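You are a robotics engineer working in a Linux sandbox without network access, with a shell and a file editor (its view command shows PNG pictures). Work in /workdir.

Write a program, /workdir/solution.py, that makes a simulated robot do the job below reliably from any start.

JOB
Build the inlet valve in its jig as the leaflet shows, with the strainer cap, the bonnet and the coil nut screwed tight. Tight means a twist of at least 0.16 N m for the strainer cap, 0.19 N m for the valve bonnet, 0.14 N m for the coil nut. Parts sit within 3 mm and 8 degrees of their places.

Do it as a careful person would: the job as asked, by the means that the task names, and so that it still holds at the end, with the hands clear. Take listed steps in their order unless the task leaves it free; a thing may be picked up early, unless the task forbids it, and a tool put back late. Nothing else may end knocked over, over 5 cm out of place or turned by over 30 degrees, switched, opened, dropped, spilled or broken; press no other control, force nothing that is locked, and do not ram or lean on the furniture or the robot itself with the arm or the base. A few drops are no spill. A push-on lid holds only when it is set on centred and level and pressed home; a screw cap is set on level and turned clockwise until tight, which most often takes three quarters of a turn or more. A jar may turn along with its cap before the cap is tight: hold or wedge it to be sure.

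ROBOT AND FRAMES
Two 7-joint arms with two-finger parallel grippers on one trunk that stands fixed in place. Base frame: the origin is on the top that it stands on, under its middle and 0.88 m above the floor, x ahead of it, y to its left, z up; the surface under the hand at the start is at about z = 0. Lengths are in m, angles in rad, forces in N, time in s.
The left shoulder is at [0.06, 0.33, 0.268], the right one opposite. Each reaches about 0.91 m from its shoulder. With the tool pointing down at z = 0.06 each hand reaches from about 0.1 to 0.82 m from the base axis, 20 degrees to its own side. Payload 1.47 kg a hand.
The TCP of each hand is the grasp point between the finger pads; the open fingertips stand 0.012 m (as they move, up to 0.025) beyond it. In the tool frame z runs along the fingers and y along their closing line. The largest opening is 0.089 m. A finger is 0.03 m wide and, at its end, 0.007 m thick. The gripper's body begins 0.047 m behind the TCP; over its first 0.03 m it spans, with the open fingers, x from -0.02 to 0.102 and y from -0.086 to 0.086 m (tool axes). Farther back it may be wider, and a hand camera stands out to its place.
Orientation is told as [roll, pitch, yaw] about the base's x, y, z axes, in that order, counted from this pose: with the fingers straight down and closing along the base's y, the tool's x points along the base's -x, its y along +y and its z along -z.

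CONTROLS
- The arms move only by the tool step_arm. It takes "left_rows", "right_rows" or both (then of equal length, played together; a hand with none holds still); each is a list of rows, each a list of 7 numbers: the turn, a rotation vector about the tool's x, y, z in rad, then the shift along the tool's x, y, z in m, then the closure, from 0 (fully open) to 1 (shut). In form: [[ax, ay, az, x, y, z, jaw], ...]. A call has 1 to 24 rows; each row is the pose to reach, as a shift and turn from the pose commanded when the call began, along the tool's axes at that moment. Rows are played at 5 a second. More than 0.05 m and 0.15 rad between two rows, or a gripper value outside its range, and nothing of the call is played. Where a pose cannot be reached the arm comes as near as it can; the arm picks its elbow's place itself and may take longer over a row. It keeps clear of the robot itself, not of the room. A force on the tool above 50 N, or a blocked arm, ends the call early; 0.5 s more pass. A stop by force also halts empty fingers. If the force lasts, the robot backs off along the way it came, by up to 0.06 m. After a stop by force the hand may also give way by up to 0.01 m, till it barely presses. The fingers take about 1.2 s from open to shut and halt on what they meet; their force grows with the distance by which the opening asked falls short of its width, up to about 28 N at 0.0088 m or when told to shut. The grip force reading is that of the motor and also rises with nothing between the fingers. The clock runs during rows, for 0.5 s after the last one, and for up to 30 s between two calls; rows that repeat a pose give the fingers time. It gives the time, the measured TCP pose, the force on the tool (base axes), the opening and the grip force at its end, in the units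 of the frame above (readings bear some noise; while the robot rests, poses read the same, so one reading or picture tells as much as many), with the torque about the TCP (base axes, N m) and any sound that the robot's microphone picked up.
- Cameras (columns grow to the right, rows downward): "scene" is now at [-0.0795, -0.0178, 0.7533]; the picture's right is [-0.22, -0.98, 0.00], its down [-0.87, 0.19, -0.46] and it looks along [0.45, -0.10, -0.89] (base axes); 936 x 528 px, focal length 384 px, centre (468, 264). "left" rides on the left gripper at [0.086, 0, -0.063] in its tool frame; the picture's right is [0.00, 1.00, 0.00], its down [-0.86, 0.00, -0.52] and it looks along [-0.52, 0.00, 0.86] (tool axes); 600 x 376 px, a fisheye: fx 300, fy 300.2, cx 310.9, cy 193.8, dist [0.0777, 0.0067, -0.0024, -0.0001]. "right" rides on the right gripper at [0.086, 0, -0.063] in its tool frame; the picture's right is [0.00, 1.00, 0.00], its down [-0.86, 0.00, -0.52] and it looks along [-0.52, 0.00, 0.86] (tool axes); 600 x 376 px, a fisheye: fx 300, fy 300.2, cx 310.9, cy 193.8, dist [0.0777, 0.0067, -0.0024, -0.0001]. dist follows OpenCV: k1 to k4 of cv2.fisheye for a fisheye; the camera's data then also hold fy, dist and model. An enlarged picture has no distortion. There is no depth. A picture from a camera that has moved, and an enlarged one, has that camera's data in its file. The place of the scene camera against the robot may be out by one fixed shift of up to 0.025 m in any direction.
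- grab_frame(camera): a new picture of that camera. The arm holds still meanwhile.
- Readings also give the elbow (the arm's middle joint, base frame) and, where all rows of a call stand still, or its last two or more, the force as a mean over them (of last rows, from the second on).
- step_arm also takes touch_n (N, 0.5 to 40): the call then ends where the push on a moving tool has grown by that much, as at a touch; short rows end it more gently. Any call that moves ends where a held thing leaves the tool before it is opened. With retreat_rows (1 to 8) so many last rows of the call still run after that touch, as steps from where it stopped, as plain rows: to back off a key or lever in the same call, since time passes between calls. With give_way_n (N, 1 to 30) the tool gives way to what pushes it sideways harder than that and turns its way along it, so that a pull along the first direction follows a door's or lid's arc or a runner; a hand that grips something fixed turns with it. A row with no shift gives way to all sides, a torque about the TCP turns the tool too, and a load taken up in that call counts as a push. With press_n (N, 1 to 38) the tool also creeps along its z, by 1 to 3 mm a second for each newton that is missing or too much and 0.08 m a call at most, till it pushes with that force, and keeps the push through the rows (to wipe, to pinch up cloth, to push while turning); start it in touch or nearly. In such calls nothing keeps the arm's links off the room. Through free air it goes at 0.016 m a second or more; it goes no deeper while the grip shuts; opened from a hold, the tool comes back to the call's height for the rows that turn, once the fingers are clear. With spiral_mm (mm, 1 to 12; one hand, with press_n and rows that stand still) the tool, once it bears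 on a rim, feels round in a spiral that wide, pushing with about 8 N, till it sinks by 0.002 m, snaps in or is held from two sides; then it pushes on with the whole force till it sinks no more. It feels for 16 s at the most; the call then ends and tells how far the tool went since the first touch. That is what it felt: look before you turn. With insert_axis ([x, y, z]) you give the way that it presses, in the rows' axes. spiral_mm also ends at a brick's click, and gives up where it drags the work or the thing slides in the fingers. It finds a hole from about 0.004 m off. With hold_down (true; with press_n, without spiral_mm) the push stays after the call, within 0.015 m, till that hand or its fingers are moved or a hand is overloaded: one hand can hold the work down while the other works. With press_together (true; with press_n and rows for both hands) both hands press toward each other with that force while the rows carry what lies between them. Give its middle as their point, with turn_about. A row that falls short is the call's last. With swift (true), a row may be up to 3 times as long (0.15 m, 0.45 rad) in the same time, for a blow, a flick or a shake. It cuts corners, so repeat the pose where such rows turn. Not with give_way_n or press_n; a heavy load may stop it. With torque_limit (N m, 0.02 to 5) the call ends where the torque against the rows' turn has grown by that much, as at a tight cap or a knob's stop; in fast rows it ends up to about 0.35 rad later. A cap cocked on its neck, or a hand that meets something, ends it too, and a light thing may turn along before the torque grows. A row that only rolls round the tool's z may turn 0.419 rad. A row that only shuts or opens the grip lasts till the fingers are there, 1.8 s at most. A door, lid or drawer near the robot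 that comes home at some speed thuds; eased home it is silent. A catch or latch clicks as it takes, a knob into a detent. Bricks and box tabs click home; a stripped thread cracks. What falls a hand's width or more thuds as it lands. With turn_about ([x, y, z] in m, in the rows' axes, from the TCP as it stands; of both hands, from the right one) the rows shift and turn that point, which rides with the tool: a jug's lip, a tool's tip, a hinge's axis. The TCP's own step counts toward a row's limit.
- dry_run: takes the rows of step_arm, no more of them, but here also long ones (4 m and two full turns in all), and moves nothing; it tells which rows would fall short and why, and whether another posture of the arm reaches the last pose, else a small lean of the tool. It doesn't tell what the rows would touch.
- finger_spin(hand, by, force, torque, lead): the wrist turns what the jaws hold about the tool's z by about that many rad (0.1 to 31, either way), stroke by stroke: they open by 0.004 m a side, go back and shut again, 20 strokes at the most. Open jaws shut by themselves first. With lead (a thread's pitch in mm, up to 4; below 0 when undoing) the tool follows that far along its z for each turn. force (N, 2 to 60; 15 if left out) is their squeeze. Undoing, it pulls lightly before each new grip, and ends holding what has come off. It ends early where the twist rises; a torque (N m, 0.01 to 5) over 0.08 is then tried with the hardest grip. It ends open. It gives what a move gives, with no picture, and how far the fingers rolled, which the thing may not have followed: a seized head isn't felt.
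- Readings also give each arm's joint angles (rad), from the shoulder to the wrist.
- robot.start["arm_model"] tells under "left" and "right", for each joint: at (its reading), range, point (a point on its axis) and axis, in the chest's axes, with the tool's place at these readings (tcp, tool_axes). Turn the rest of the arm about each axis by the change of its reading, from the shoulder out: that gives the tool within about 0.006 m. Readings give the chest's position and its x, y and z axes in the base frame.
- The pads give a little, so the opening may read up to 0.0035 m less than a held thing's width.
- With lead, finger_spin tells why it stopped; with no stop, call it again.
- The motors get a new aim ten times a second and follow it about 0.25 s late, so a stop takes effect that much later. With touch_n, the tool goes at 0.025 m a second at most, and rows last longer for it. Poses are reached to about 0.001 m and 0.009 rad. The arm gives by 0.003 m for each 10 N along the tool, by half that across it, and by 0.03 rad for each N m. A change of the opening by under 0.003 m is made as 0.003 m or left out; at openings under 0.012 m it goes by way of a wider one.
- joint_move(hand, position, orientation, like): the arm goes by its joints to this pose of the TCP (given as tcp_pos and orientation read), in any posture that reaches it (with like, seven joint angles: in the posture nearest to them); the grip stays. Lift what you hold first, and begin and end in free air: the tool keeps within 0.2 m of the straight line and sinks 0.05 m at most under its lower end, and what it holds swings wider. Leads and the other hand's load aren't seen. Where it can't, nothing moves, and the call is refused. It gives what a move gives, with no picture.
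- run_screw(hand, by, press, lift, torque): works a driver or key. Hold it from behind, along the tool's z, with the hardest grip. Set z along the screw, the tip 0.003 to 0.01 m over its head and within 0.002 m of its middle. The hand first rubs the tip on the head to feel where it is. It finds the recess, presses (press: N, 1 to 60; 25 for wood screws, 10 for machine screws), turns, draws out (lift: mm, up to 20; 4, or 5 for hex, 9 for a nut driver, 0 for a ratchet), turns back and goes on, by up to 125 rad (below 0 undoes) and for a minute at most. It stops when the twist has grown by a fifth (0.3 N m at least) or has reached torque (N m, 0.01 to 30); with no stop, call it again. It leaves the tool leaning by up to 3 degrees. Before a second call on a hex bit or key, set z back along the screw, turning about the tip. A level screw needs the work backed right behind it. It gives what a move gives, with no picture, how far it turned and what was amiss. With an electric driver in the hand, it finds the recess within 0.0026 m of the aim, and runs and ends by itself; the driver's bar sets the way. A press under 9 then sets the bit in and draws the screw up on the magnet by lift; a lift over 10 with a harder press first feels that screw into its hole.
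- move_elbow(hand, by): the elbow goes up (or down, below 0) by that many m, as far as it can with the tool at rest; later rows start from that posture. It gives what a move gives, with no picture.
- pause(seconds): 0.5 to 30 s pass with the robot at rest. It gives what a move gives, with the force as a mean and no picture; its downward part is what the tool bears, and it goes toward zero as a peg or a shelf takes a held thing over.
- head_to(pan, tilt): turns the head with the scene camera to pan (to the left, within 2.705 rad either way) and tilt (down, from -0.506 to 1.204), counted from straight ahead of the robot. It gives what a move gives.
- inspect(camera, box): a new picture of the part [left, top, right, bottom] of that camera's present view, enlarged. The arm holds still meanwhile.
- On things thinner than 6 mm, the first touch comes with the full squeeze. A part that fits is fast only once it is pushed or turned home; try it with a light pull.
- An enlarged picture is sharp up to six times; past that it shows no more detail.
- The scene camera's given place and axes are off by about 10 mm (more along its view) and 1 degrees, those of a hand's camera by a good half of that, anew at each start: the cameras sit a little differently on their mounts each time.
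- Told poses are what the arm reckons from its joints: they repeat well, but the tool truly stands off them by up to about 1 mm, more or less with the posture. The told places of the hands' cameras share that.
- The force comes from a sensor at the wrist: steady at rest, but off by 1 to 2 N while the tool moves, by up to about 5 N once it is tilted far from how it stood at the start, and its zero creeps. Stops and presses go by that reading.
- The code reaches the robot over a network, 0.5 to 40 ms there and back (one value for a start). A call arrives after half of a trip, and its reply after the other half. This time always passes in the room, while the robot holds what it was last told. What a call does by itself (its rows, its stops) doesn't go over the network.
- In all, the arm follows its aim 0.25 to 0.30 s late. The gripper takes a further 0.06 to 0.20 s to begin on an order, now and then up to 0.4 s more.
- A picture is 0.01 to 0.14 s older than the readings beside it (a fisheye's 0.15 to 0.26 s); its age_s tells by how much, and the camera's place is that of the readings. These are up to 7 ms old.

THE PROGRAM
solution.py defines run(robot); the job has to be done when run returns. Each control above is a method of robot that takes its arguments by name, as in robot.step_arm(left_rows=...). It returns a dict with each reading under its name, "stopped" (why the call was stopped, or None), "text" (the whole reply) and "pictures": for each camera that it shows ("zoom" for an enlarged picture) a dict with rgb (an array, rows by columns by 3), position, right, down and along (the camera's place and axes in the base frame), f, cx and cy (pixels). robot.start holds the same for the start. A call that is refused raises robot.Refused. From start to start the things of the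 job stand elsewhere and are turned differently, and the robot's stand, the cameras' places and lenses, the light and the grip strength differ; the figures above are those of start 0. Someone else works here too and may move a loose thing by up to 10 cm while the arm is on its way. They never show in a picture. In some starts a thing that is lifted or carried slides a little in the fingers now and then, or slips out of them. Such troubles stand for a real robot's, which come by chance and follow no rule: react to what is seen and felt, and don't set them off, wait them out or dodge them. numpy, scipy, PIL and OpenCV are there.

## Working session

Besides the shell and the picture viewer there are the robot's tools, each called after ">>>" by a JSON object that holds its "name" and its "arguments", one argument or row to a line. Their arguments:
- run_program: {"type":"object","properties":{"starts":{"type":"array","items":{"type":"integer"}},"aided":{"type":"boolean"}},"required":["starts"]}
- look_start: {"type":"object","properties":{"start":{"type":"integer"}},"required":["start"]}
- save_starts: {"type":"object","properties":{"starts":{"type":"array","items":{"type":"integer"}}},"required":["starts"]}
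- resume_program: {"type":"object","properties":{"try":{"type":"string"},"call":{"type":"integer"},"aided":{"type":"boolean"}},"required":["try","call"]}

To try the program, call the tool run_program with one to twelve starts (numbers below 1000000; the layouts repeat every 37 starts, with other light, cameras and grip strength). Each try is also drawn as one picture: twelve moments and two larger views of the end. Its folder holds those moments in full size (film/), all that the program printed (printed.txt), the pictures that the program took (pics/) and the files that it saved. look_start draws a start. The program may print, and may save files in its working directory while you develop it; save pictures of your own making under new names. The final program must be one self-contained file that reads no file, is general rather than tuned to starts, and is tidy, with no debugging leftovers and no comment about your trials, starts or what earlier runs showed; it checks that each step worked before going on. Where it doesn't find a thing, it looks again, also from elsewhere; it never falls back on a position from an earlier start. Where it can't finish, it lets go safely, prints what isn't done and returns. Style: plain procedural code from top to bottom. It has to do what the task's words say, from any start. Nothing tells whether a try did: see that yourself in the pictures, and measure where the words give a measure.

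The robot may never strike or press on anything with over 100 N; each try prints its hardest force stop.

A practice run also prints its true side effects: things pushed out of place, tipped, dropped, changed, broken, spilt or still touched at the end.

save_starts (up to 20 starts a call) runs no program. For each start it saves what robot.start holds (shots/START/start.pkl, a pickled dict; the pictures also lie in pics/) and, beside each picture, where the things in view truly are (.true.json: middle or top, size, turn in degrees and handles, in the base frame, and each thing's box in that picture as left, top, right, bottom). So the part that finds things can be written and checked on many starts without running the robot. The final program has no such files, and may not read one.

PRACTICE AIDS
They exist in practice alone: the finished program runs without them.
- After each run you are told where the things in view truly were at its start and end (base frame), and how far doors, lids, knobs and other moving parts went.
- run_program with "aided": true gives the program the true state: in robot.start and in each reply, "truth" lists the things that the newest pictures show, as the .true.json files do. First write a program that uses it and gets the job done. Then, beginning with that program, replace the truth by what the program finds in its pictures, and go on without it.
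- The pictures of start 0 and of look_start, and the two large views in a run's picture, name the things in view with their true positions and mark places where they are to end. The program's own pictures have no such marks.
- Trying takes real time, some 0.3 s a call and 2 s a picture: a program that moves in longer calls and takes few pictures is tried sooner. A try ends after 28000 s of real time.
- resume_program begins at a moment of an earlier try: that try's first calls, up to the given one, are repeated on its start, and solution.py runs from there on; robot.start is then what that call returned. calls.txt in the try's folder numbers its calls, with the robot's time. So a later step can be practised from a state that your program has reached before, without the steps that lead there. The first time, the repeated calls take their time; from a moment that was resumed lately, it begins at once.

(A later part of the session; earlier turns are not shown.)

>>> {"name": "run_program", "arguments": {
  "starts": [1117,1133,1145,1127,1134,1135,1138,1139],
  "aided": true
}}

```text
start 1117: the program ran to its end; ended at 1156 s after 507 calls; force stops 0; side effects: none; picture: runs/032_start1117/film.png
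truly, at the start (base frame, m): mesh strainer middle [0.41, 0.148, 0.008], turned -32.0 degrees; valve diaphragm middle [0.174, 0.102, 0.022], turned -134.0 degrees; valve plunger middle [0.298, -0.244, 0.033], turned 64.0 degrees; plunger spring middle [0.326, -0.121, 0.02], turned -43.0 degrees; solenoid coil middle [0.401, -0.208, 0.03], turned -170.0 degrees; strainer cap middle [0.202, -0.196, 0.024], turned 59.0 degrees; valve bonnet middle [0.406, -0.33, 0.029], turned -176.0 degrees; coil nut middle [0.18, -0.262, 0.019], turned -118.0 degrees; humidity dial middle [0.315, -0.485, 0.348], turned to 0.0 degrees (shut 0.0, open 270.0); blower switch middle [0.314, -0.525, 0.246], turned to 0.0 degrees (shut 0.0, open 70.0); valve leaflet middle [0.603, -0.039, 0.133], turned -95.0 degrees; humidifier door middle [0.268, -0.789, 0.297], turned to 0.1 degrees (shut 0.0, open 112.0); power switch middle [0.314, -0.445, 0.246], turned to 0.0 degrees (shut 0.0, open 70.0); old pad frame middle [0.338, -0.79, 0.269], turned -90.0 degrees; water valve lever middle [0.206, -0.475, 0.065], turned to 0.0 degrees (shut 0.0, open 90.0); valve kit board middle [0.3, -0.12, 0.015], turned -90.0 degrees
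truly, at the end (base frame, m): mesh strainer middle [0.265, -0.079, 0.04], turned 146.0 degrees; valve plunger middle [0.265, -0.147, 0.061], turned 63.0 degrees; plunger spring middle [0.265, -0.148, 0.082], turned -44.0 degrees; solenoid coil middle [0.269, -0.148, 0.08], turned -90.0 degrees; strainer cap middle [0.265, -0.08, 0.052], turned 83.0 degrees; valve bonnet middle [0.265, -0.148, 0.076], turned 123.0 degrees; coil nut middle [0.265, -0.148, 0.106], turned 41.0 degrees; humidity dial middle [0.315, -0.485, 0.348], turned to 0.0 degrees (shut 0.0, open 270.0); water panel carton middle [0.323, 0.338, 0.082], turned -90.0 degrees; new pad frame middle [0.392, 0.421, 0.029], turned -92.0 degrees; power switch middle [0.314, -0.445, 0.246], turned to 0.0 degrees (shut 0.0, open 70.0); blower switch middle [0.314, -0.525, 0.246], turned to 0.0 degrees (shut 0.0, open 70.0)
truly, parts that move: humidity dial turns from 0 (shut) to 270 (open) degrees: 0 at the start, 0 to 0 on the way, 0 at the end; blower switch turns from 0 (shut) to 70 (open) degrees: 0 at the start, 0 to 0 on the way, 0 at the end; humidifier door turns from 0 (shut) to 112 (open) degrees: 0.1 at the start, 0.1 to 0.1 on the way, 0.1 at the end; power switch turns from 0 (shut) to 70 (open) degrees: 0 at the start, 0 to 0 on the way, 0 at the end; water valve lever turns from 0 (shut) to 90 (open) degrees: 0 at the start, 0 to 0 on the way, 0 at the end
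real 1293 cpu 79 MB 501

start 1133: the program ran to its end; ended at 1554 s after 730 calls; force stops 0; side effects: none; picture: runs/032_start1133/film.png
truly, at the start (base frame, m): mesh strainer middle [0.415, 0.142, 0.008], turned 0.0 degrees; valve diaphragm middle [0.324, -0.115, 0.022], turned -180.0 degrees; valve plunger middle [0.447, 0.067, 0.021], turned 28.0 degrees; plunger spring middle [0.219, -0.37, 0.006], turned -167.0 degrees; solenoid coil middle [0.295, 0.032, 0.03], turned 38.0 degrees; strainer cap middle [0.133, -0.098, 0.016], turned -83.0 degrees; valve bonnet middle [0.402, 0.025, 0.029], turned -56.0 degrees; coil nut middle [0.165, -0.038, 0.019], turned 108.0 degrees; water panel carton middle [0.323, 0.338, 0.082], turned -90.0 degrees; inlet valve body middle [0.265, -0.119, 0.03], turned -90.0 degrees; new pad frame middle [0.392, 0.421, 0.029], turned -92.0 degrees; valve kit board middle [0.3, -0.12, 0.015], turned -90.0 degrees; valve leaflet middle [0.622, -0.054, 0.133], turned -82.0 degrees; power switch middle [0.314, -0.445, 0.246], turned to 0.0 degrees (shut 0.0, open 70.0); humidity dial middle [0.315, -0.485, 0.348], turned to 0.0 degrees (shut 0.0, open 270.0); blower switch middle [0.314, -0.525, 0.246], turned to 0.0 degrees (shut 0.0, open 70.0)
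truly, at the end (base frame, m): mesh strainer middle [0.264, -0.08, 0.04], turned 34.0 degrees; valve diaphragm middle [0.265, -0.148, 0.046], turned -180.0 degrees; valve plunger middle [0.265, -0.148, 0.061], turned 31.0 degrees; solenoid coil middle [0.269, -0.147, 0.08], turned -91.0 degrees; strainer cap middle [0.265, -0.08, 0.052], turned 11.0 degrees; valve bonnet middle [0.265, -0.148, 0.076], turned -102.0 degrees; coil nut middle [0.265, -0.148, 0.106], turned 84.0 degrees; water panel carton middle [0.323, 0.338, 0.082], turned -90.0 degrees; humidity dial middle [0.315, -0.485, 0.348], turned to 0.0 degrees (shut 0.0, open 270.0); new pad frame middle [0.392, 0.421, 0.029], turned -92.0 degrees; power switch middle [0.314, -0.445, 0.246], turned to 0.0 degrees (shut 0.0, open 70.0); blower switch middle [0.314, -0.525, 0.246], turned to 0.0 degrees (shut 0.0, open 70.0)
truly, parts that move: power switch turns from 0 (shut) to 70 (open) degrees: 0 at the start, 0 to 0 on the way, 0 at the end; humidity dial turns from 0 (shut) to 270 (open) degrees: 0 at the start, 0 to 0 on the way, 0 at the end; blower switch turns from 0 (shut) to 70 (open) degrees: 0 at the start, 0 to 0 on the way, 0 at the end; water valve lever turns from 0 (shut) to 90 (open) degrees: 0 at the start, 0 to 0 on the way, 0 at the end; humidifier door turns from 0 (shut) to 112 (open) degrees: 0.1 at the start, 0.1 to 0.1 on the way, 0.1 at the end
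mesh strainer: stopped (left hand): the held thing left the tool; the commanded pose is now the measured one
mesh strainer: the mesh strainer doesn't go down into its seat
valve bonnet: there is no room to set the valve bonnet down
real 1673 cpu 139 MB 505

start 1145: the program ran to its end; ended at 1468 s after 653 calls; force stops 0; side effects: none; picture: runs/032_start1145/film.png
truly, at the start (base frame, m): mesh strainer middle [0.337, -0.069, 0.03], turned -10.0 degrees; valve diaphragm middle [0.423, -0.33, 0.022], turned -9.0 degrees; valve plunger middle [0.195, -0.303, 0.033], turned 9.0 degrees; plunger spring middle [0.312, -0.387, 0.006], turned -179.0 degrees; solenoid coil middle [0.298, -0.294, 0.03], turned 149.0 degrees; strainer cap middle [0.42, -0.048, 0.024], turned -176.0 degrees; valve bonnet middle [0.434, -0.167, 0.023], turned 166.0 degrees; coil nut middle [0.215, -0.342, 0.019], turned -153.0 degrees; humidifier door middle [0.268, -0.789, 0.297], turned to 0.1 degrees (shut 0.0, open 112.0); old pad frame middle [0.338, -0.79, 0.269], turned -90.0 degrees; blower switch middle [0.314, -0.525, 0.246], turned to 0.0 degrees (shut 0.0, open 70.0); old distribution tray middle [0.338, -0.79, 0.444], turned -90.0 degrees; humidity dial middle [0.315, -0.485, 0.348], turned to 0.0 degrees (shut 0.0, open 270.0); power switch middle [0.314, -0.445, 0.246], turned to 0.0 degrees (shut 0.0, open 70.0); valve leaflet middle [0.61, -0.092, 0.133], turned -88.0 degrees; inlet valve body middle [0.265, -0.119, 0.03], turned -90.0 degrees
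truly, at the end (base frame, m): mesh strainer middle [0.265, -0.08, 0.04], turned -10.0 degrees; valve diaphragm middle [0.265, -0.149, 0.046], turned -122.0 degrees; valve plunger middle [0.265, -0.149, 0.061], turned 31.0 degrees; plunger spring middle [0.266, -0.149, 0.082], turned -37.0 degrees; solenoid coil middle [0.269, -0.148, 0.08], turned -90.0 degrees; strainer cap middle [0.265, -0.08, 0.052], turned -154.0 degrees; valve bonnet middle [0.265, -0.148, 0.076], turned 119.0 degrees; coil nut middle [0.265, -0.148, 0.106], turned 62.0 degrees; water panel carton middle [0.323, 0.338, 0.082], turned -90.0 degrees; humidity dial middle [0.315, -0.485, 0.348], turned to 0.0 degrees (shut 0.0, open 270.0); new pad frame middle [0.392, 0.421, 0.029], turned -92.0 degrees; power switch middle [0.314, -0.445, 0.246], turned to 0.0 degrees (shut 0.0, open 70.0); blower switch middle [0.314, -0.525, 0.246], turned to 0.0 degrees (shut 0.0, open 70.0)
truly, parts that move: humidifier door turns from 0 (shut) to 112 (open) degrees: 0.1 at the start, 0.1 to 0.1 on the way, 0.1 at the end; blower switch turns from 0 (shut) to 70 (open) degrees: 0 at the start, 0 to 0 on the way, 0 at the end; humidity dial turns from 0 (shut) to 270 (open) degrees: 0 at the start, 0 to 0 on the way, 0 at the end; power switch turns from 0 (shut) to 70 (open) degrees: 0 at the start, 0 to 0 on the way, 0 at the end; water valve lever turns from 0 (shut) to 90 (open) degrees: 0 at the start, 0 to 0 on the way, 0 at the end
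coil nut: the coil nut isn't where it was
real 1607 cpu 134 MB 508

start 1127: the program ran to its end; ended at 1334 s after 618 calls; force stops 0; side effects: none; picture: runs/032_start1127/film.png
truly, at the start (base frame, m): mesh strainer middle [0.359, 0.048, 0.03], turned -150.0 degrees; valve diaphragm middle [0.302, 0.036, 0.022], turned -20.0 degrees; valve plunger middle [0.251, -0.255, 0.033], turned 15.0 degrees; plunger spring middle [0.225, 0.025, 0.02], turned 150.0 degrees; solenoid coil middle [0.385, -0.304, 0.03], turned 16.0 degrees; strainer cap middle [0.132, -0.136, 0.016], turned -89.0 degrees; valve bonnet middle [0.412, -0.164, 0.029], turned 27.0 degrees; coil nut middle [0.305, -0.359, 0.019], turned -56.0 degrees; humidity dial middle [0.315, -0.485, 0.348], turned to 0.0 degrees (shut 0.0, open 270.0); blower switch middle [0.314, -0.525, 0.246], turned to 0.0 degrees (shut 0.0, open 70.0); humidifier door middle [0.268, -0.789, 0.297], turned to 0.1 degrees (shut 0.0, open 112.0); power switch middle [0.314, -0.445, 0.246], turned to 0.0 degrees (shut 0.0, open 70.0); old pad frame middle [0.338, -0.79, 0.269], turned -90.0 degrees; inlet valve body middle [0.265, -0.119, 0.03], turned -90.0 degrees; water valve lever middle [0.206, -0.475, 0.065], turned to 0.0 degrees (shut 0.0, open 90.0); valve kit board middle [0.3, -0.12, 0.015], turned -90.0 degrees
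truly, at the end (base frame, m): mesh strainer middle [0.265, -0.08, 0.04], turned -150.0 degrees; valve diaphragm middle [0.265, -0.147, 0.046], turned -42.0 degrees; valve plunger middle [0.265, -0.148, 0.061], turned 37.0 degrees; plunger spring middle [0.264, -0.148, 0.082], turned 119.0 degrees; solenoid coil middle [0.269, -0.148, 0.08], turned -91.0 degrees; strainer cap middle [0.265, -0.08, 0.052], turned -113.0 degrees; valve bonnet middle [0.265, -0.148, 0.076], turned 146.0 degrees; coil nut middle [0.265, -0.148, 0.106], turned 135.0 degrees; water panel carton middle [0.323, 0.338, 0.082], turned -90.0 degrees; humidity dial middle [0.315, -0.485, 0.348], turned to 0.0 degrees (shut 0.0, open 270.0); new pad frame middle [0.392, 0.421, 0.029], turned -92.0 degrees; power switch middle [0.314, -0.445, 0.246], turned to 0.0 degrees (shut 0.0, open 70.0); blower switch middle [0.314, -0.525, 0.246], turned to 0.0 degrees (shut 0.0, open 70.0)
truly, parts that move: humidity dial turns from 0 (shut) to 270 (open) degrees: 0 at the start, 0 to 0 on the way, 0 at the end; blower switch turns from 0 (shut) to 70 (open) degrees: 0 at the start, 0 to 0 on the way, 0 at the end; humidifier door turns from 0 (shut) to 112 (open) degrees: 0.1 at the start, 0.1 to 0.1 on the way, 0.1 at the end; power switch turns from 0 (shut) to 70 (open) degrees: 0 at the start, 0 to 0 on the way, 0 at the end; water valve lever turns from 0 (shut) to 90 (open) degrees: 0 at the start, 0 to 0 on the way, 0 at the end
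plunger spring: the plunger spring didn't come up with the hand
solenoid coil: the solenoid coil didn't come up with the hand
solenoid coil: the solenoid coil didn't come up with the hand
solenoid coil: the solenoid coil has slipped out of the fingers
real 1448 cpu 99 MB 501

start 1134: the program ran to its end; ended at 1345 s after 629 calls; force stops 0; side effects: none; picture: runs/032_start1134/film.png
truly, at the start (base frame, m): mesh strainer middle [0.424, -0.081, 0.03], turned -42.0 degrees; valve diaphragm middle [0.433, 0.089, 0.022], turned 98.0 degrees; valve plunger middle [0.187, -0.328, 0.033], turned -14.0 degrees; plunger spring middle [0.333, -0.095, 0.02], turned 144.0 degrees; solenoid coil middle [0.19, -0.145, 0.03], turned 144.0 degrees; strainer cap middle [0.18, 0.134, 0.018], turned -132.0 degrees; valve bonnet middle [0.334, -0.33, 0.029], turned 101.0 degrees; coil nut middle [0.411, -0.343, 0.019], turned 115.0 degrees; power switch middle [0.314, -0.445, 0.246], turned to 0.0 degrees (shut 0.0, open 70.0); humidity dial middle [0.315, -0.485, 0.348], turned to 0.0 degrees (shut 0.0, open 270.0); blower switch middle [0.314, -0.525, 0.246], turned to 0.0 degrees (shut 0.0, open 70.0); water valve lever middle [0.206, -0.475, 0.065], turned to 0.0 degrees (shut 0.0, open 90.0); valve leaflet middle [0.628, -0.077, 0.133], turned -101.0 degrees; inlet valve body middle [0.265, -0.119, 0.03], turned -90.0 degrees; valve kit board middle [0.3, -0.12, 0.015], turned -90.0 degrees; humidifier door middle [0.268, -0.789, 0.297], turned to 0.1 degrees (shut 0.0, open 112.0)
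truly, at the end (base frame, m): mesh strainer middle [0.266, -0.079, 0.04], turned -20.0 degrees; valve diaphragm middle [0.265, -0.148, 0.046], turned 30.0 degrees; valve plunger middle [0.265, -0.148, 0.061], turned -172.0 degrees; plunger spring middle [0.265, -0.148, 0.082], turned 122.0 degrees; solenoid coil middle [0.269, -0.148, 0.08], turned -91.0 degrees; strainer cap middle [0.265, -0.08, 0.052], turned 96.0 degrees; valve bonnet middle [0.265, -0.148, 0.076], turned -134.0 degrees; coil nut middle [0.265, -0.148, 0.106], turned -2.0 degrees; water panel carton middle [0.323, 0.338, 0.082], turned -90.0 degrees; humidity dial middle [0.315, -0.485, 0.348], turned to 0.0 degrees (shut 0.0, open 270.0); new pad frame middle [0.392, 0.421, 0.029], turned -92.0 degrees; power switch middle [0.314, -0.445, 0.246], turned to 0.0 degrees (shut 0.0, open 70.0); blower switch middle [0.314, -0.525, 0.246], turned to 0.0 degrees (shut 0.0, open 70.0)
truly, parts that move: power switch turns from 0 (shut) to 70 (open) degrees: 0 at the start, 0 to 0 on the way, 0 at the end; humidity dial turns from 0 (shut) to 270 (open) degrees: 0 at the start, 0 to 0 on the way, 0 at the end; blower switch turns from 0 (shut) to 70 (open) degrees: 0 at the start, 0 to 0 on the way, 0 at the end; water valve lever turns from 0 (shut) to 90 (open) degrees: 0 at the start, 0 to 0 on the way, 0 at the end; humidifier door turns from 0 (shut) to 112 (open) degrees: 0.1 at the start, 0.1 to 0.1 on the way, 0.1 at the end
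plunger spring: the fingers didn't shut on the plunger spring
valve bonnet: the valve bonnet didn't come up with the hand
real 1427 cpu 102 MB 515

start 1135: the program ran to its end; ended at 1203 s after 524 calls; force stops 0; side effects: none; picture: runs/032_start1135/film.png
truly, at the start (base frame, m): mesh strainer middle [0.351, -0.093, 0.03], turned 108.0 degrees; valve diaphragm middle [0.349, 0.097, 0.022], turned -110.0 degrees; valve plunger middle [0.212, 0.141, 0.006], turned -1.0 degrees; plunger spring middle [0.352, -0.229, 0.02], turned 134.0 degrees; solenoid coil middle [0.351, -0.299, 0.03], turned 29.0 degrees; strainer cap middle [0.415, 0.107, 0.024], turned 138.0 degrees; valve bonnet middle [0.188, -0.335, 0.029], turned 4.0 degrees; coil nut middle [0.347, -0.185, 0.019], turned -68.0 degrees; power switch middle [0.314, -0.445, 0.246], turned to 0.0 degrees (shut 0.0, open 70.0); humidity dial middle [0.315, -0.485, 0.348], turned to 0.0 degrees (shut 0.0, open 270.0); blower switch middle [0.314, -0.525, 0.246], turned to 0.0 degrees (shut 0.0, open 70.0); water valve lever middle [0.206, -0.475, 0.065], turned to 0.0 degrees (shut 0.0, open 90.0); valve leaflet middle [0.568, -0.169, 0.133], turned -86.0 degrees; valve kit board middle [0.3, -0.12, 0.015], turned -90.0 degrees; inlet valve body middle [0.265, -0.119, 0.03], turned -90.0 degrees; humidifier door middle [0.268, -0.788, 0.297], turned to 0.1 degrees (shut 0.0, open 112.0)
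truly, at the end (base frame, m): mesh strainer middle [0.265, -0.08, 0.04], turned 123.0 degrees; valve diaphragm middle [0.265, -0.148, 0.046], turned -65.0 degrees; valve plunger middle [0.265, -0.148, 0.061], turned 101.0 degrees; plunger spring middle [0.265, -0.148, 0.082], turned 156.0 degrees; solenoid coil middle [0.269, -0.148, 0.08], turned -86.0 degrees; strainer cap middle [0.265, -0.08, 0.052], turned 138.0 degrees; valve bonnet middle [0.265, -0.148, 0.076], turned 169.0 degrees; coil nut middle [0.265, -0.148, 0.106], turned 87.0 degrees; water panel carton middle [0.323, 0.338, 0.082], turned -90.0 degrees; humidity dial middle [0.315, -0.485, 0.348], turned to 0.0 degrees (shut 0.0, open 270.0); new pad frame middle [0.392, 0.421, 0.029], turned -92.0 degrees; power switch middle [0.314, -0.445, 0.246], turned to 0.0 degrees (shut 0.0, open 70.0); blower switch middle [0.314, -0.525, 0.246], turned to 0.0 degrees (shut 0.0, open 70.0)
truly, parts that move: power switch turns from 0 (shut) to 70 (open) degrees: 0 at the start, 0 to 0 on the way, 0 at the end; humidity dial turns from 0 (shut) to 270 (open) degrees: 0 at the start, 0 to 0 on the way, 0 at the end; blower switch turns from 0 (shut) to 70 (open) degrees: 0 at the start, 0 to 0 on the way, 0 at the end; water valve lever turns from 0 (shut) to 90 (open) degrees: 0 at the start, 0 to 0 on the way, 0 at the end; humidifier door turns from 0 (shut) to 112 (open) degrees: 0.1 at the start, 0.1 to 0.1 on the way, 0.1 at the end
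real 1309 cpu 98 MB 507

start 1138: the program ran to its end; ended at 1364 s after 640 calls; force stops 0; side effects: none; picture: runs/032_start1138/film.png
truly, at the start (base frame, m): mesh strainer middle [0.206, -0.103, 0.03], turned -16.0 degrees; valve diaphragm middle [0.452, 0.012, 0.016], turned -73.0 degrees; valve plunger middle [0.461, -0.276, 0.006], turned -90.0 degrees; plunger spring middle [0.343, -0.15, 0.02], turned 159.0 degrees; solenoid coil middle [0.167, -0.255, 0.03], turned 58.0 degrees; strainer cap middle [0.382, -0.014, 0.024], turned 51.0 degrees; valve bonnet middle [0.295, 0.008, 0.029], turned -135.0 degrees; coil nut middle [0.15, -0.111, 0.012], turned -70.0 degrees; power switch middle [0.314, -0.495, 0.246], turned to 0.0 degrees (shut 0.0, open 70.0); humidity dial middle [0.315, -0.535, 0.348], turned to 0.0 degrees (shut 0.0, open 270.0); blower switch middle [0.314, -0.575, 0.246], turned to 0.0 degrees (shut 0.0, open 70.0); water valve lever middle [0.206, -0.525, 0.065], turned to 0.0 degrees (shut 0.0, open 90.0); valve leaflet middle [0.605, -0.118, 0.133], turned -96.0 degrees; inlet valve body middle [0.265, -0.169, 0.03], turned -90.0 degrees; valve kit board middle [0.3, -0.17, 0.015], turned -90.0 degrees; water panel carton middle [0.323, 0.288, 0.082], turned -90.0 degrees
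truly, at the end (base frame, m): mesh strainer middle [0.265, -0.129, 0.04], turned -39.0 degrees; valve diaphragm middle [0.265, -0.197, 0.046], turned -79.0 degrees; valve plunger middle [0.265, -0.197, 0.061], turned 169.0 degrees; plunger spring middle [0.264, -0.198, 0.082], turned 136.0 degrees; solenoid coil middle [0.269, -0.198, 0.08], turned -91.0 degrees; strainer cap middle [0.265, -0.129, 0.052], turned 50.0 degrees; valve bonnet middle [0.265, -0.197, 0.076], turned 147.0 degrees; coil nut middle [0.265, -0.197, 0.106], turned 1.0 degrees; water panel carton middle [0.323, 0.288, 0.082], turned -90.0 degrees; humidity dial middle [0.315, -0.535, 0.348], turned to 0.0 degrees (shut 0.0, open 270.0); new pad frame middle [0.392, 0.371, 0.029], turned -92.0 degrees; power switch middle [0.314, -0.495, 0.246], turned to 0.0 degrees (shut 0.0, open 70.0)
truly, parts that move: power switch turns from 0 (shut) to 70 (open) degrees: 0 at the start, 0 to 0 on the way, 0 at the end; humidity dial turns from 0 (shut) to 270 (open) degrees: 0 at the start, 0 to 0 on the way, 0 at the end; blower switch turns from 0 (shut) to 70 (open) degrees: 0 at the start, 0 to 0 on the way, 0 at the end; water valve lever turns from 0 (shut) to 90 (open) degrees: 0 at the start, 0 to 0 on the way, 0 at the end
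valve plunger: there is no room to set the valve plunger down
real 1539 cpu 115 MB 507

start 1139: the program ran to its end; ended at 1322 s after 583 calls; force stops 0; side effects: none; picture: runs/032_start1139/film.png
truly, at the start (base frame, m): mesh strainer middle [0.206, -0.144, 0.03], turned 171.0 degrees; valve diaphragm middle [0.449, -0.226, 0.017], turned -115.0 degrees; valve plunger middle [0.47, 0.016, 0.006], turned -86.0 degrees; plunger spring middle [0.383, -0.309, 0.02], turned 75.0 degrees; solenoid coil middle [0.439, -0.311, 0.03], turned -164.0 degrees; strainer cap middle [0.171, 0.082, 0.024], turned -155.0 degrees; valve bonnet middle [0.336, -0.113, 0.029], turned 84.0 degrees; coil nut middle [0.291, -0.322, 0.019], turned 10.0 degrees; power switch middle [0.314, -0.445, 0.246], turned to 0.0 degrees (shut 0.0, open 70.0); humidity dial middle [0.315, -0.485, 0.348], turned to 0.0 degrees (shut 0.0, open 270.0); blower switch middle [0.314, -0.525, 0.246], turned to 0.0 degrees (shut 0.0, open 70.0); valve leaflet middle [0.613, -0.072, 0.133], turned -84.0 degrees; water valve lever middle [0.206, -0.475, 0.065], turned to 0.0 degrees (shut 0.0, open 90.0); inlet valve body middle [0.265, -0.119, 0.03], turned -90.0 degrees; valve kit board middle [0.3, -0.12, 0.015], turned -90.0 degrees; water panel carton middle [0.323, 0.338, 0.082], turned -90.0 degrees
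truly, at the end (base frame, m): mesh strainer middle [0.265, -0.079, 0.04], turned 149.0 degrees; valve diaphragm middle [0.265, -0.147, 0.046], turned -170.0 degrees; valve plunger middle [0.265, -0.147, 0.061], turned -57.0 degrees; plunger spring middle [0.265, -0.147, 0.082], turned -38.0 degrees; solenoid coil middle [0.269, -0.148, 0.08], turned -90.0 degrees; strainer cap middle [0.265, -0.08, 0.052], turned -177.0 degrees; valve bonnet middle [0.265, -0.148, 0.076], turned 77.0 degrees; coil nut middle [0.265, -0.148, 0.106], turned 10.0 degrees; water panel carton middle [0.323, 0.338, 0.082], turned -90.0 degrees; humidity dial middle [0.315, -0.485, 0.348], turned to 0.0 degrees (shut 0.0, open 270.0); new pad frame middle [0.392, 0.421, 0.029], turned -92.0 degrees; power switch middle [0.314, -0.445, 0.246], turned to 0.0 degrees (shut 0.0, open 70.0); blower switch middle [0.314, -0.525, 0.246], turned to 0.0 degrees (shut 0.0, open 70.0)
truly, parts that move: power switch turns from 0 (shut) to 70 (open) degrees: 0 at the start, 0 to 0 on the way, 0 at the end; humidity dial turns from 0 (shut) to 270 (open) degrees: 0 at the start, 0 to 0 on the way, 0 at the end; blower switch turns from 0 (shut) to 70 (open) degrees: 0 at the start, 0 to 0 on the way, 0 at the end; water valve lever turns from 0 (shut) to 90 (open) degrees: 0 at the start, 0 to 0 on the way, 0 at the end
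solenoid coil: stopped (right hand): the held thing left the tool; the commanded pose is now the measured one
real 1470 cpu 104 MB 509
```

```bash
cd /workdir && python3 rep.py 032 seat | cut -c1-420; python3 rep.py 032 spin; python3 rep.py 032 low; python3 rep.py 032 hand
```

```text
1117 [ 0.1 -0.9 0.3] 1.6 0.94| [-0.6 0.8 0.4] 0.7 0.99| [-0.5 -0.1 0.4] 0.4 0.94| [-0. 0.7 0.1] 0.8 0.92| [ 0.2 -0.3 -0.1] 0.6 0.86| [-0.6 0.6 -0.4] 0.3 0.93| [-0.3 -0.4 0.1] 0.5 0.98| [0.2 0. 0.2] 0.1 1.05|
1127 [ 0.1 -0.3 0.1] 0.7 0.97| [ 0.5 -0.8 -0.1] 0.5 0.93| [ 0.3 0.1 -0. ] 0.1 0.96| [-0.2 -0.2 0. ] 0.3 0.90| [-0.1 -0.2 -0.2] 0.9 0.86| [-0.4 0.8 -0.4] 0.2 0.95| [-0. -0. -0.1] 0.2 1.02| [-0.6 -0.2 0. ] 0.2 1.10|
1133 [-0.5 0.1 -0.1] 0.8 1.02| [ 0.5 -0.5 0.7] 0.7 0.89| [0.2 0.1 0.8] 0.6 0.95| [-0.5 -0.5 0.3] 0.1 0.95| [ 0.9 0.4 -0.3] 0.9 0.88| [-0.5 0.3 0.1] 0.1 0.89| [0.5 0.5 0.3] 0.3 1.04| [-0.2 0.5 0.2] 0.2 1.05|
1134 [0.7 0.3 0.2] 1.2 0.99| [0. 0.2 0.2] 0.6 0.94| [ 0.4 0.3 -0.1] 0.3 0.94| [-0.2 0.1 0.2] 0.3 0.92| [ 0. -0.9 -0.4] 0.5 0.92| [-0.2 -0.3 -0.1] 0.2 0.96| [ 0.3 -0.7 0.2] 0.2 1.05| [-0.1 0.1 -0.1] 0.1 1.07|
1135 [ 0.6 -0.3 0.2] 1.1 0.94| [ 0.8 -0.9 0.3] 0.5 0.97| [ 0.4 0.1 -0.2] 0.3 0.91| [ 0.1 -0.1 0.3] 0.7 0.90| [ 0.3 0.3 -0.4] 0.6 0.89| [-0.3 -0.3 -0.1] 0.3 0.92| [-0.6 -0.3 -0.1] 0.2 1.03| [-0.7 0.3 -0. ] 0.2 1.08|
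1138 [-0.5 0.3 0.1] 0.9 0.89| [-0.3 -0.2 0.3] 0.1 0.90| [0.6 0.2 0.1] 0.7 0.94| [-0.1 0.1 -0.2] 0.1 0.93| [-0.6 -0.7 -0.1] 0.6 0.86| [-0.5 0.7 -0.4] 0.1 0.91| [ 0.2 -0.5 0. ] 0.2 1.01| [ 0.4 -0.3 -0. ] 0.2 1.05|
1139 [-0.3 -0. 0.2] 1.3 0.95| [ 0.4 -0.6 0.4] 0.7 0.81| [-0.4 0.3 0.3] 0.3 0.94| [ 0.8 -0.6 0. ] 0.7 0.87| [ 0.4 -0.2 -0.3] 0.5 0.86| [-0.5 0.2 -0.4] 0.1 0.88| [ 0.8 -0.2 0. ] 0.3 0.95| [-0. -0.1 0.3] 0.5 1.06|
1145 [-0.8 -0.4 -0. ] 0.9 0.99| [ 0.5 -0.3 -0.2] 0.3 0.95| [ 0.7 -0.5 0. ] 0.4 0.91| [-0.4 -0.5 0.3] 0.6 0.85| [ 0.4 0. -0. ] 1.3 0.84| [-0.4 -0. -0.5] 0.0 0.91| [ 0. 0.6 -0.3] 0.5 1.01| [-0.3 0.3 0.3] 0.4 1.01|
1117 .14.992 T10.088 .14.992 T10.071 .14.992 .14.992 T7.906
1127 .14.992 T10.28 .14.992 T10.071 .14.992 .14.992 T7.767
1133 .14.992 T9.721 .14.992 T10.437 .14.992 .14.992 T7.662
1134 .14.992 T10.088 .14.992 T10.175 .14.992 .14.992 T7.767
1135 .14.992 T9.879 .14.992 T10.175 .14.992 .14.992 T11.135
1138 .14.992 T10.071 .14.992 T9.861 .14.992 .14.992 T7.924
1139 .14.992 T10.175 .14.992 T10.28 .14.992 .14.992 T7.662
1145 .14.992 T10.105 .14.992 T9.913 .14.992 .14.992 T9.879
1117 -0.3 -0.0 6.8 -0.0 -0.2 -0.1 -0.1 5.8 -0.2 -0.1 8.5
1127 0.1 -1.1 6.7 0.8 -0.3 0.0 4.4 6.0 -0.0 -0.1 -1.0 7.2
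1133 -0.2 -0.2 21.1 21.2 19.3 21.2 20.7 21.0 21.0 -4.0 0.4 -0.5 6.3 0.2 0.2 -0.4 0.3 -0.1 -0.9 5.7 -0.3 7.4
1134 0.1 -0.1 6.2 0.2 0.2 0.2 0.1 0.0 6.1 0.2 0.1 7.5
1135 0.0 6.2 0.1 -0.0 0.1 -0.1 0.0 4.3 5.8 0.3 10.5
1138 0.1 6.1 0.5 0.2 -0.0 0.2 -0.2 0.3 -1.3 5.5 0.0 -0.3 -0.1 7.5
1139 -0.1 6.4 0.0 0.0 -0.0 -0.5 -0.0 -0.0 0.0 6.1 5.8 -0.1 7.7
1145 -0.1 6.3 0.7 0.1 0.1 -0.6 -0.0 -0.1 -0.2 0.4 0.1 0.8 5.5 -0.0 10.9
1117 dx 0.4 dz -0.2 swing 0.2 score 0.95 1.05|
1127 dx -0.9 dz 1.2 swing -8.1 score 0.77 0.85| dx -0.5 dz 4.1 swing -8.6 score 0.71 1.00 SLID| dx -2.6 dz 5.4 swing 0.4 score 0.61 0.84 SLID| dx -0.8 dz 17.0 swing 24.9 score 0.27 0.65 SLID| dx 5.0 dz -4.0 swing 0.3 score 0.63 0.98 SLID| dx 1.6 dz -1.6 swing 0.0 score 0.88 0.98|
1133 dx 1.6 dz 3.2 swing 0.1 score 0.52 0.82 SLID| dx 1.5 dz -0.4 swing 1.9 score 0.70 0.85 SLID|
1134 dx -3.3 dz 2.8 swing 6.6 score 0.85 0.92| dx -1.7 dz 4.0 swing -18.7 score 0.75 0.82|
1135 dx 1.0 dz -1.2 swing -32.6 score 0.72 0.79| dx -3.0 dz 0.7 swing -0.7 score 0.77 0.99 SLID| dx -1.7 dz 1.3 swing 0.1 score 0.93 1.00|
1138 dx -1.6 dz 2.7 swing 1.1 score 0.77 0.93 SLID| dx 1.2 dz 0.2 swing -18.7 score 0.75 0.82| dx 2.0 dz 0.4 swing 3.4 score 0.41 0.53|
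1139 dx 1.4 dz -0.6 swing 9.6 score 0.36 0.49 SLID|
1145 dx -0.0 dz -3.2 swing 22.0 score 0.61 0.72| dx 2.8 dz -5.6 swing 18.9 score 0.65 0.75| dx 1.1 dz -1.0 swing 9.4 score 0.75 0.81|
```

```bash
cd /workdir && python3 rep.py 032 trouble 6 4 | cut -c1-200
```

```text
-- 1127
[ 569.6] release pitch -0 (265.7,-149.0,60.7) tilt 0.0 az -68
[ 582.6] seated? d [-0.2 -0.2 0. ] tilt 0.3 yaw 0.0 score 0.90 truth [ 265. -149. 61.] tilt 0 37.0
[ 582.6] ===== plunger spring
[ 582.6] pick left plunger spring pitch 0 w 12.0 cost 0.02 [ 1.1 -0.2 0. 2.6 0. 0.7 -1.5]
[ 587.6] sight plunger spring True moved [-1.2343 -0.5971 -0. ] truth [225. 25. 20.] tilt 0
[ 596.8] step_arm {} -> stopped in row 8 (left hand): the held thing left the tool xyz [225.1 24.5 116.5] F [0.2, 0.5, 0.3] T [-0.07, 0.03, 0.01] w 0.0
[ 596.8] PRINT plunger spring: the plunger spring didn't come up with the hand
[ 608.8] measure plunger spring (224.3,24.7,20.0) tilt 0.0 az -90 truth [224. 25. 20.] tilt 0
[ 608.8] pick left plunger spring pitch 0 w 12.0 cost 0.01 [ 1.1 -0.2 -0. 2.6 -0. 0.7 0.7]
[ 613.5] sight plunger spring True moved [ 0.2231 -0.3993 -0. ] truth [224. 25. 20.] tilt 0
[ 622.9] picked w 11.5 grip 27.9 held [ 0.0002 0. 21.2996] F [0.2, 0.7, 0.1]
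-- 1127
[ 877.4] finger_spin {'by': 15, 'force': 25, 'torque': 0.38, 'lead': 1.5} -> the twist at the wrist rose to the torque asked for {'fingers rolled': 10.071, 'strokes': 6} xyz [ 264.8 -147.4 76.6] F [0.
[ 889.1] seated? d [-0.4 0.8 -0.4] tilt 0.2 yaw -0.0 score 0.95 truth [ 265. -148. 76.] tilt 0 147.0
[ 889.1] ===== solenoid coil
[ 889.1] pick left solenoid coil pitch 15 w 42.0 cost 0.36 [ 1.1 0.7 0. 1.4 0. 0.8 -0.1]
[ 899.7] sight solenoid coil True moved [-0.8228 0.1819 0. ] truth [ 385. -304. 30.] tilt 0
[ 908.6] step_arm {} -> stopped in row 7 (left hand): the held thing left the tool xyz [ 381.9 -299.3 107.6] F [0.4, 1.1, 0.2] T [-0.15, 0.07, -0.02] w 1.3
[ 908.6] PRINT solenoid coil: the solenoid coil didn't come up with the hand
[ 924.5] measure solenoid coil (385.6,-307.3,30.1) tilt 0.2 az 96 truth [ 385. -303. 30.] tilt 0
[ 924.5] pick left solenoid coil pitch -15 w 42.0 cost 0.36 [1. 0.8 0. 1.3 0.2 0.8 2.5]
[ 932.2] sight solenoid coil True moved [ 0.0213 -0.3266 0. ] truth [ 385. -303. 30.] tilt 0
[ 941.1] step_arm {} -> stopped in row 7 (left hand): the held thing left the tool xyz [ 386.3 -296.9 108.1] F [-0.2, 1.3, 0.6] T [-0.14, -0.03, 0.01] w 18.2
-- 1127
[ 941.1] PRINT solenoid coil: the solenoid coil didn't come up with the hand
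[ 941.1] in hand dx -0.8 dz 17.0 swing 24.9 score 0.27 0.65 SLID
[ 941.1] set_down (386.3,-307.9,77.9) tilt 24.8 az -89
[ 945.3] PRINT solenoid coil: the solenoid coil has slipped out of the fingers
[ 951.9] measure solenoid coil ('NOT at', array([ 0.4148, -0.22 , 0.03 ])) 
[ 951.9] survey 0
[ 991.1] measure solenoid coil (385.6,-309.1,30.1) tilt 0.2 az 88 truth [ 385. -305. 30.] tilt 0
[ 991.1] pick left solenoid coil pitch 15 w 42.0 cost 0.36 [ 1.1 0.8 -0. 1.3 -0.1 0.8 0.4]
-- 1133
[ 327.7] measure mesh strainer (404.7,-200.0,19.6) tilt 90.0 az -67 truth [ 405. -201. 20.] tilt 90
[ 327.7] pick left mesh strainer pitch -25 w 15.2 cost 1.29 [0.9 0.4 0.1 2.1 0.2 0.3 2.7]
[ 339.0] sight mesh strainer True moved [ 0.4821 -0.5074 0. ] truth [ 405. -201. 20.] tilt 90
[ 347.9] picked w 15.3 grip 27.9 held [-2.2168 0. 27.1636] F [0.2, 0.0, -0.1]
[ 347.9] set_down (404.9,-240.5,30.0) tilt 0.0 az -51
[ 351.8] joint_move {} -> stopped (left hand): the held thing left the tool {'heard': 'thud'} xyz [ 373.9 -169.8 207.9] F [0.5, 0.1, -0.1] T [0.03, 0.09, -0.06] w 0.0
[ 351.8] PRINT mesh strainer: stopped (left hand): the held thing left the tool
[ 357.7] measure mesh strainer ('NOT at', array([ 0.3657, -0.1823, 0.03 ])) 
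[ 357.7] survey 0
[ 395.1] measure mesh strainer (390.6,-206.8,19.6) tilt 90.0 az -166 truth [ 391. -207. 20.] tilt 90
[ 395.1] pick left mesh strainer pitch -25 w 15.2 cost 1.30 [0.8 0.9 0. 1.1 0.4 1.4 1. ]
-- 1133
[ 479.1] step_arm {'touch_n': 4} -> stopped in row 5 (left hand): TOUCH xyz [266.2 -79.2 100.4] F [0.4, 0.1, 0.3] T [0.04, 0.04, 0.0] w 15.3
[ 479.1] lowered, above goal by 20.7
[ 481.5] step_arm {'touch_n': 4} -> stopped in row 5 (left hand): TOUCH xyz [264.5 -79. 100.7] F [0.4, -0.1, 0.9] T [0.03, 0.05, 0.0] w 15.3
[ 481.5] lowered, above goal by 21.0
[ 483.9] step_arm {'touch_n': 4} -> stopped in row 5 (left hand): TOUCH xyz [265.5 -80.6 100.7] F [0.4, -0.2, 0.8] T [0.06, 0.07, 0.0] w 15.3
[ 483.9] lowered, above goal by 21.0
[ 483.9] PRINT mesh strainer: the mesh strainer doesn't go down into its seat
[ 486.1] in hand dx 1.3 dz -1.5 swing 0.0 score 0.74 0.79 
[ 486.1] set_down (264.9,-80.2,136.4) tilt 0.1 az 117
[ 488.9] in hand dx 1.5 dz -1.7 swing -0.1 score 0.78 0.84 
[ 497.4] lowered, above goal by -4.0
-- 1133
[1093.7] picked w 49.2 grip 27.8 held [12.555 0. 11.5147] F [-0.3, -0.1, -1.4]
[1093.7] set_down (405.3,39.5,50.0) tilt 6.4 az 112
[1094.8] REFUSED joint_move it found no way there; nothing moved
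[1094.8] REFUSED joint_move it found no way there; nothing moved
[1094.8] REFUSED joint_move it found no way there; nothing moved
[1094.8] REFUSED joint_move it found no way there; nothing moved
[1094.8] PRINT valve bonnet: there is no room to set the valve bonnet down
[1094.8] in hand dx 0.0 dz -0.2 swing 0.1 score 0.85 0.84 
[1094.8] set_down (386.4,52.4,126.4) tilt 119.8 az -42
[1094.8] REFUSED joint_move it found no way there; nothing moved
[1102.7] in hand dx 0.2 dz -0.1 swing -0.2 score 0.99 0.99 
-- 1134
[ 639.6] lowered, above goal by 0.2
[ 639.6] release pitch 0 (265.7,-147.2,61.2) tilt 0.0 az -90
[ 652.5] seated? d [-0.2 0.1 0.2] tilt 0.3 yaw 0.0 score 0.92 truth [ 266. -147. 61.] tilt 0 -172.0
[ 652.5] ===== plunger spring
[ 652.5] pick left plunger spring pitch 0 w 12.0 cost 0.05 [ 1. 0.3 -0. 2.1 0. 0.8 1. ]
[ 659.1] sight plunger spring True moved [-0.2358 -0.5753 -0. ] truth [333. -95. 20.] tilt 0
[ 666.1] PRINT plunger spring: the fingers didn't shut on the plunger spring
[ 672.8] measure plunger spring ('NOT at', array([ 0.3334, -0.0954, 0.02 ])) 
[ 672.8] survey 0
[ 703.8] measure plunger spring (295.8,-2.4,20.0) tilt 0.0 az -90 truth [296. -2. 20.] tilt 0
[ 703.8] pick left plunger spring pitch 0 w 12.0 cost 0.03 [ 1. -0. -0. 2.4 0. 0.7 2.3]
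-- 1134
[ 744.8] seated? d [ 0. -0.9 -0.4] tilt 0.5 yaw 0.0 score 0.92 truth [ 266. -148. 82.] tilt 0 123.0
[ 744.8] ===== valve bonnet
[ 763.3] measure valve bonnet (334.0,-329.9,29.1) tilt 113.0 az 100 truth [ 334. -330. 29.] tilt 113
[ 763.3] pick left valve bonnet pitch -25 w 18.0 cost 1.41 [1.1 0.6 0. 1.7 0.2 0.4 2.7]
[ 771.9] sight valve bonnet True moved [ 0.1278 -0.1109 -0. ] truth [ 334. -330. 29.] tilt 113
[ 780.8] step_arm {} -> stopped in row 7 (left hand): the held thing left the tool xyz [ 327.1 -293.9 114.3] F [0.3, 0.2, -0.3] T [-0.02, 0.03, -0.03] w 0.0
[ 780.8] PRINT valve bonnet: the valve bonnet didn't come up with the hand
[ 787.3] measure valve bonnet ('NOT at', array([ 0.331 , -0.3176, 0.0475])) 
[ 787.3] survey 0
[ 825.5] measure valve bonnet (363.8,-278.2,29.1) tilt 113.0 az 157 truth [ 364. -278. 29.] tilt 113
[ 825.5] pick left valve bonnet pitch -25 w 18.0 cost 1.37 [ 1.3 0.5 -0.1 1.7 -0.5 0.6 -2. ]
-- 1138
[ 600.6] picked w 12.7 grip 27.6 held [11.3503 0. 22.7721] F [-0.2, -0.2, -0.3]
[ 600.6] set_down (404.5,-289.8,18.5) tilt 90.0 az -135
[ 602.7] REFUSED joint_move it found no way there; nothing moved
[ 602.7] REFUSED joint_move it found no way there; nothing moved
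[ 602.7] REFUSED joint_move it found no way there; nothing moved
[ 602.7] REFUSED joint_move it found no way there; nothing moved
[ 602.7] PRINT valve plunger: there is no room to set the valve plunger down
[ 602.7] in hand dx -0.0 dz 0.0 swing -0.0 score 0.98 0.99 
[ 602.7] set_down (408.5,-307.7,96.1) tilt 95.8 az 48
[ 605.5] in hand dx -0.1 dz 0.1 swing -0.1 score 1.00 1.00 
[ 613.5] step_arm {'touch_n': 3} -> stopped in row 10 (left hand): TOUCH xyz [ 412.5 -281.9 43.3] F [0.4, -0.2, 0.5] T [0.05, 0.07, 0.0] w 12.7
-- 1139
[1014.9] ===== solenoid coil
[1014.9] pick right solenoid coil pitch 15 w 42.0 cost 0.38 [ 0.2 -0.1 0. 2.5 -0.3 0.8 2. ]
[1025.8] sight solenoid coil True moved [-0.2706 -0.0978 0. ] truth [ 439. -311. 30.] tilt 0
[1034.9] picked w 40.3 grip 27.9 held [-0.6692 0. 13.8373] F [0.4, -0.5, -1.8]
[1034.9] set_down (404.8,-241.0,30.0) tilt 0.0 az 135
[1037.1] joint_move {} -> stopped (right hand): the held thing left the tool xyz [ 413.1 -235.1 119.1] F [0.1, -0.5, -0.2] T [0.05, 0.04, -0.02] w 0.0
[1037.1] PRINT solenoid coil: stopped (right hand): the held thing left the tool
[1052.2] measure solenoid coil (418.0,-238.8,30.1) tilt 0.2 az 82 truth [ 417. -242. 30.] tilt 0
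[1052.2] pick right solenoid coil pitch 0 w 42.0 cost 0.00 [ 0.2 -0.2 -0. 2.6 0. 0.8 -0.5]
[1059.2] sight solenoid coil True moved [ 0.183 -0.115 0. ] truth [ 417. -242. 30.] tilt 0
[1068.6] picked w 41.5 grip 27.2 held [-0.1332 0. 21.839 ] F [0.1, -0.3, -1.7]
-- 1145
[1183.7] lowered, above goal by -0.0
[1183.7] release pitch -0 (265.4,-148.2,80.5) tilt 0.1 az -136
[1195.8] seated? d [ 0. 0.6 -0.3] tilt 0.5 yaw -0.4 score 1.01 truth [ 270. -148. 80.] tilt 0 -90.0
[1195.8] ===== coil nut
[1195.8] pick left coil nut pitch 0 w 28.0 cost 0.83 [ 0.9 1.1 0.9 1. -0.8 1.4 2.4]
[1211.7] sight coil nut False moved [0. 0. 0.] truth [ 250. -302. 19.] tilt 0
[1211.7] PRINT coil nut: the coil nut isn't where it was
[1223.3] measure coil nut ('NOT at', array([ 0.2151, -0.3421, 0.019 ])) 
[1223.3] survey 0
[1258.4] measure coil nut (248.9,-301.8,19.0) tilt 0.0 az -90 truth [ 250. -302. 19.] tilt 0
[1258.4] pick left coil nut pitch 0 w 28.0 cost 0.19 [ 1.3 0.8 -0. 1.3 0. 1.1 -0.3]
```

```bash
cd /workdir && awk '{t=substr($0,2,6)+0} t>=395 && t<=560' runs/032_start1133/log.txt | sed 's/  */ /g' | cut -c1-190; echo; grep -h "seated" runs/032_*/log.txt | grep "269\.\|270\.\|268\." | grep " 80\.\]" | cut -c1-140
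```

```text
[ 395.1] measure mesh strainer (390.6,-206.8,19.6) tilt 90.0 az -166 truth [ 391. -207. 20.] tilt 90
[ 395.1] pick left mesh strainer pitch -25 w 15.2 cost 1.30 [0.8 0.9 0. 1.1 0.4 1.4 1. ]
[ 400.7] sight mesh strainer True moved [-0.1452 -0.4724 0. ] truth [ 391. -207. 20.] tilt 90
[ 409.6] picked w 15.3 grip 27.8 held [-2.508 0. 26.8282] F [0.5, -0.1, -0.1]
[ 409.6] set_down (404.9,-240.5,30.0) tilt 0.0 az -115
[ 416.1] in hand dx -0.0 dz 8.8 swing 19.9 score 0.93 0.99 
[ 424.4] step_arm {'touch_n': 3} -> stopped in row 9 (left hand): TOUCH xyz [ 414.5 -219.4 43.4] F [0.4, -0.2, 0.6] T [0.09, 0.08, -0.09] w 15.3
[ 424.4] lowered, above goal by -0.2
[ 424.4] release pitch 65 (405.6,-241.0,29.9) tilt 0.2 az 40
[ 444.6] measure mesh strainer (404.8,-240.7,30.0) tilt 0.0 az -90 truth [ 405. -241. 30.] tilt 180
[ 444.6] pick left mesh strainer pitch 0 w 15.2 cost 0.00 [ 1. 0.8 -0. 1.2 0. 1.2 -0.9]
[ 449.1] sight mesh strainer True moved [0.0942 0.0806 0. ] truth [ 405. -241. 30.] tilt 180
[ 458.4] picked w 15.3 grip 28.5 held [ 0.0617 0. 34.7001] F [0.3, -0.3, 0.2]
[ 462.4] sight small port True moved [-0.1267 0.6581 0. ] 
[ 463.6] in hand dx 1.6 dz 3.2 swing 0.1 score 0.52 0.82 SLID
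[ 469.3] step_arm {'touch_n': 4} -> stopped in row 19 (left hand): TOUCH xyz [264.8 -79.8 100.8] F [0.2, 0.0, 0.9] T [0.03, 0.03, 0.0] w 15.3
[ 469.3] lowered, above goal by 21.1
[ 471.7] step_arm {'touch_n': 4} -> stopped in row 5 (left hand): TOUCH xyz [263.7 -80.6 100.9] F [0.2, 0.1, 0.9] T [0.03, 0.04, 0.0] w 15.3
[ 471.7] lowered, above goal by 21.2
[ 474.4] step_arm {'touch_n': 4} -> stopped in row 6 (left hand): TOUCH xyz [266.7 -78. 99. ] F [0.8, 0.1, 0.6] T [0.07, 0.05, -0.01] w 15.3
[ 474.4] lowered, above goal by 19.3
[ 476.7] step_arm {'touch_n': 4} -> stopped in row 4 (left hand): TOUCH xyz [262.6 -79.3 100.9] F [0.2, -0.1, 0.8] T [0.06, 0.04, 0.0] w 15.3
[ 476.7] lowered, above goal by 21.2
[ 479.1] step_arm {'touch_n': 4} -> stopped in row 5 (left hand): TOUCH xyz [266.2 -79.2 100.4] F [0.4, 0.1, 0.3] T [0.04, 0.04, 0.0] w 15.3
[ 479.1] lowered, above goal by 20.7
[ 481.5] step_arm {'touch_n': 4} -> stopped in row 5 (left hand): TOUCH xyz [264.5 -79. 100.7] F [0.4, -0.1, 0.9] T [0.03, 0.05, 0.0] w 15.3
[ 481.5] lowered, above goal by 21.0
[ 483.9] step_arm {'touch_n': 4} -> stopped in row 5 (left hand): TOUCH xyz [265.5 -80.6 100.7] F [0.4, -0.2, 0.8] T [0.06, 0.07, 0.0] w 15.3
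[ 483.9] lowered, above goal by 21.0
[ 483.9] PRINT mesh strainer: the mesh strainer doesn't go down into its seat
[ 486.1] in hand dx 1.3 dz -1.5 swing 0.0 score 0.74 0.79 
[ 486.1] set_down (264.9,-80.2,136.4) tilt 0.1 az 117
[ 488.9] in hand dx 1.5 dz -1.7 swing -0.1 score 0.78 0.84 
[ 497.4] lowered, above goal by -4.0
[ 497.4] release pitch 0 (195.4,-80.6,26.0) tilt 0.1 az 117
[ 515.4] measure mesh strainer (192.8,-83.0,30.0) tilt 0.0 az -90 truth [193. -83. 30.] tilt 180
[ 515.4] pick left mesh strainer pitch 0 w 15.2 cost 0.01 [ 1.3 0. -0. 2.3 -0. 0.8 2. ]
[ 520.1] sight mesh strainer True moved [ 0.389 -0.1461 0. ] truth [193. -83. 30.] tilt 180
[ 529.4] picked w 14.7 grip 27.9 held [-0.005 0. 34.4004] F [0.4, -0.2, 0.0]
[ 531.4] sight small port True moved [ 0.2664 -0.1623 0. ] 
[ 532.6] in hand dx -0.2 dz 0.3 swing -0.2 score 0.80 0.80 
[ 542.6] step_arm {'touch_n': 3} -> stopped in row 10 (left hand): TOUCH xyz [264.8 -80.2 74.8] F [0.5, -0.2, 0.5] T [0.0, 0.06, -0.01] w 14.7
[ 542.6] lowered, above goal by 0.4
[ 542.6] release pitch 0 (264.7,-80.1,40.4) tilt 0.1 az -45
[ 556.4] seated? d [-0.5 0.1 -0.1] tilt 0.8 yaw 0.0 score 1.02 truth [264. -80. 40.] tilt 180 34.0
[ 556.4] ===== strainer cap

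[ 904.7]   seated? d [-0.3 -0.4  0.1] tilt 0.5 yaw -0.6 score 0.98 truth [ 269. -148.   80.] tilt 0 -90.0
[1083.3]   seated? d [-0.  -0.  -0.1] tilt 0.2 yaw -0.4 score 1.02 truth [ 270. -148.   80.] tilt 0 -90.0
[1346.8]   seated? d [0.5 0.5 0.3] tilt 0.3 yaw 0.1 score 1.04 truth [ 269. -147.   80.] tilt 0 -91.0
[1097.2]   seated? d [ 0.3 -0.7  0.2] tilt 0.2 yaw -0.5 score 1.05 truth [ 269. -148.   80.] tilt 0 -90.0
[ 987.5]   seated? d [-0.6 -0.3 -0.1] tilt 0.2 yaw 3.2 score 1.03 truth [ 268. -149.   80.] tilt 0 -86.0
[1083.8]   seated? d [ 0.2 -0.5  0. ] tilt 0.2 yaw -0.4 score 1.01 truth [ 269. -198.   80.] tilt 0 -90.0
[1097.3]   seated? d [ 0.8 -0.2  0. ] tilt 0.3 yaw 0.2 score 0.95 truth [ 269. -148.   80.] tilt 0 -90.0
[1195.8]   seated? d [ 0.   0.6 -0.3] tilt 0.5 yaw -0.4 score 1.01 truth [ 270. -148.   80.] tilt 0 -90.0
```

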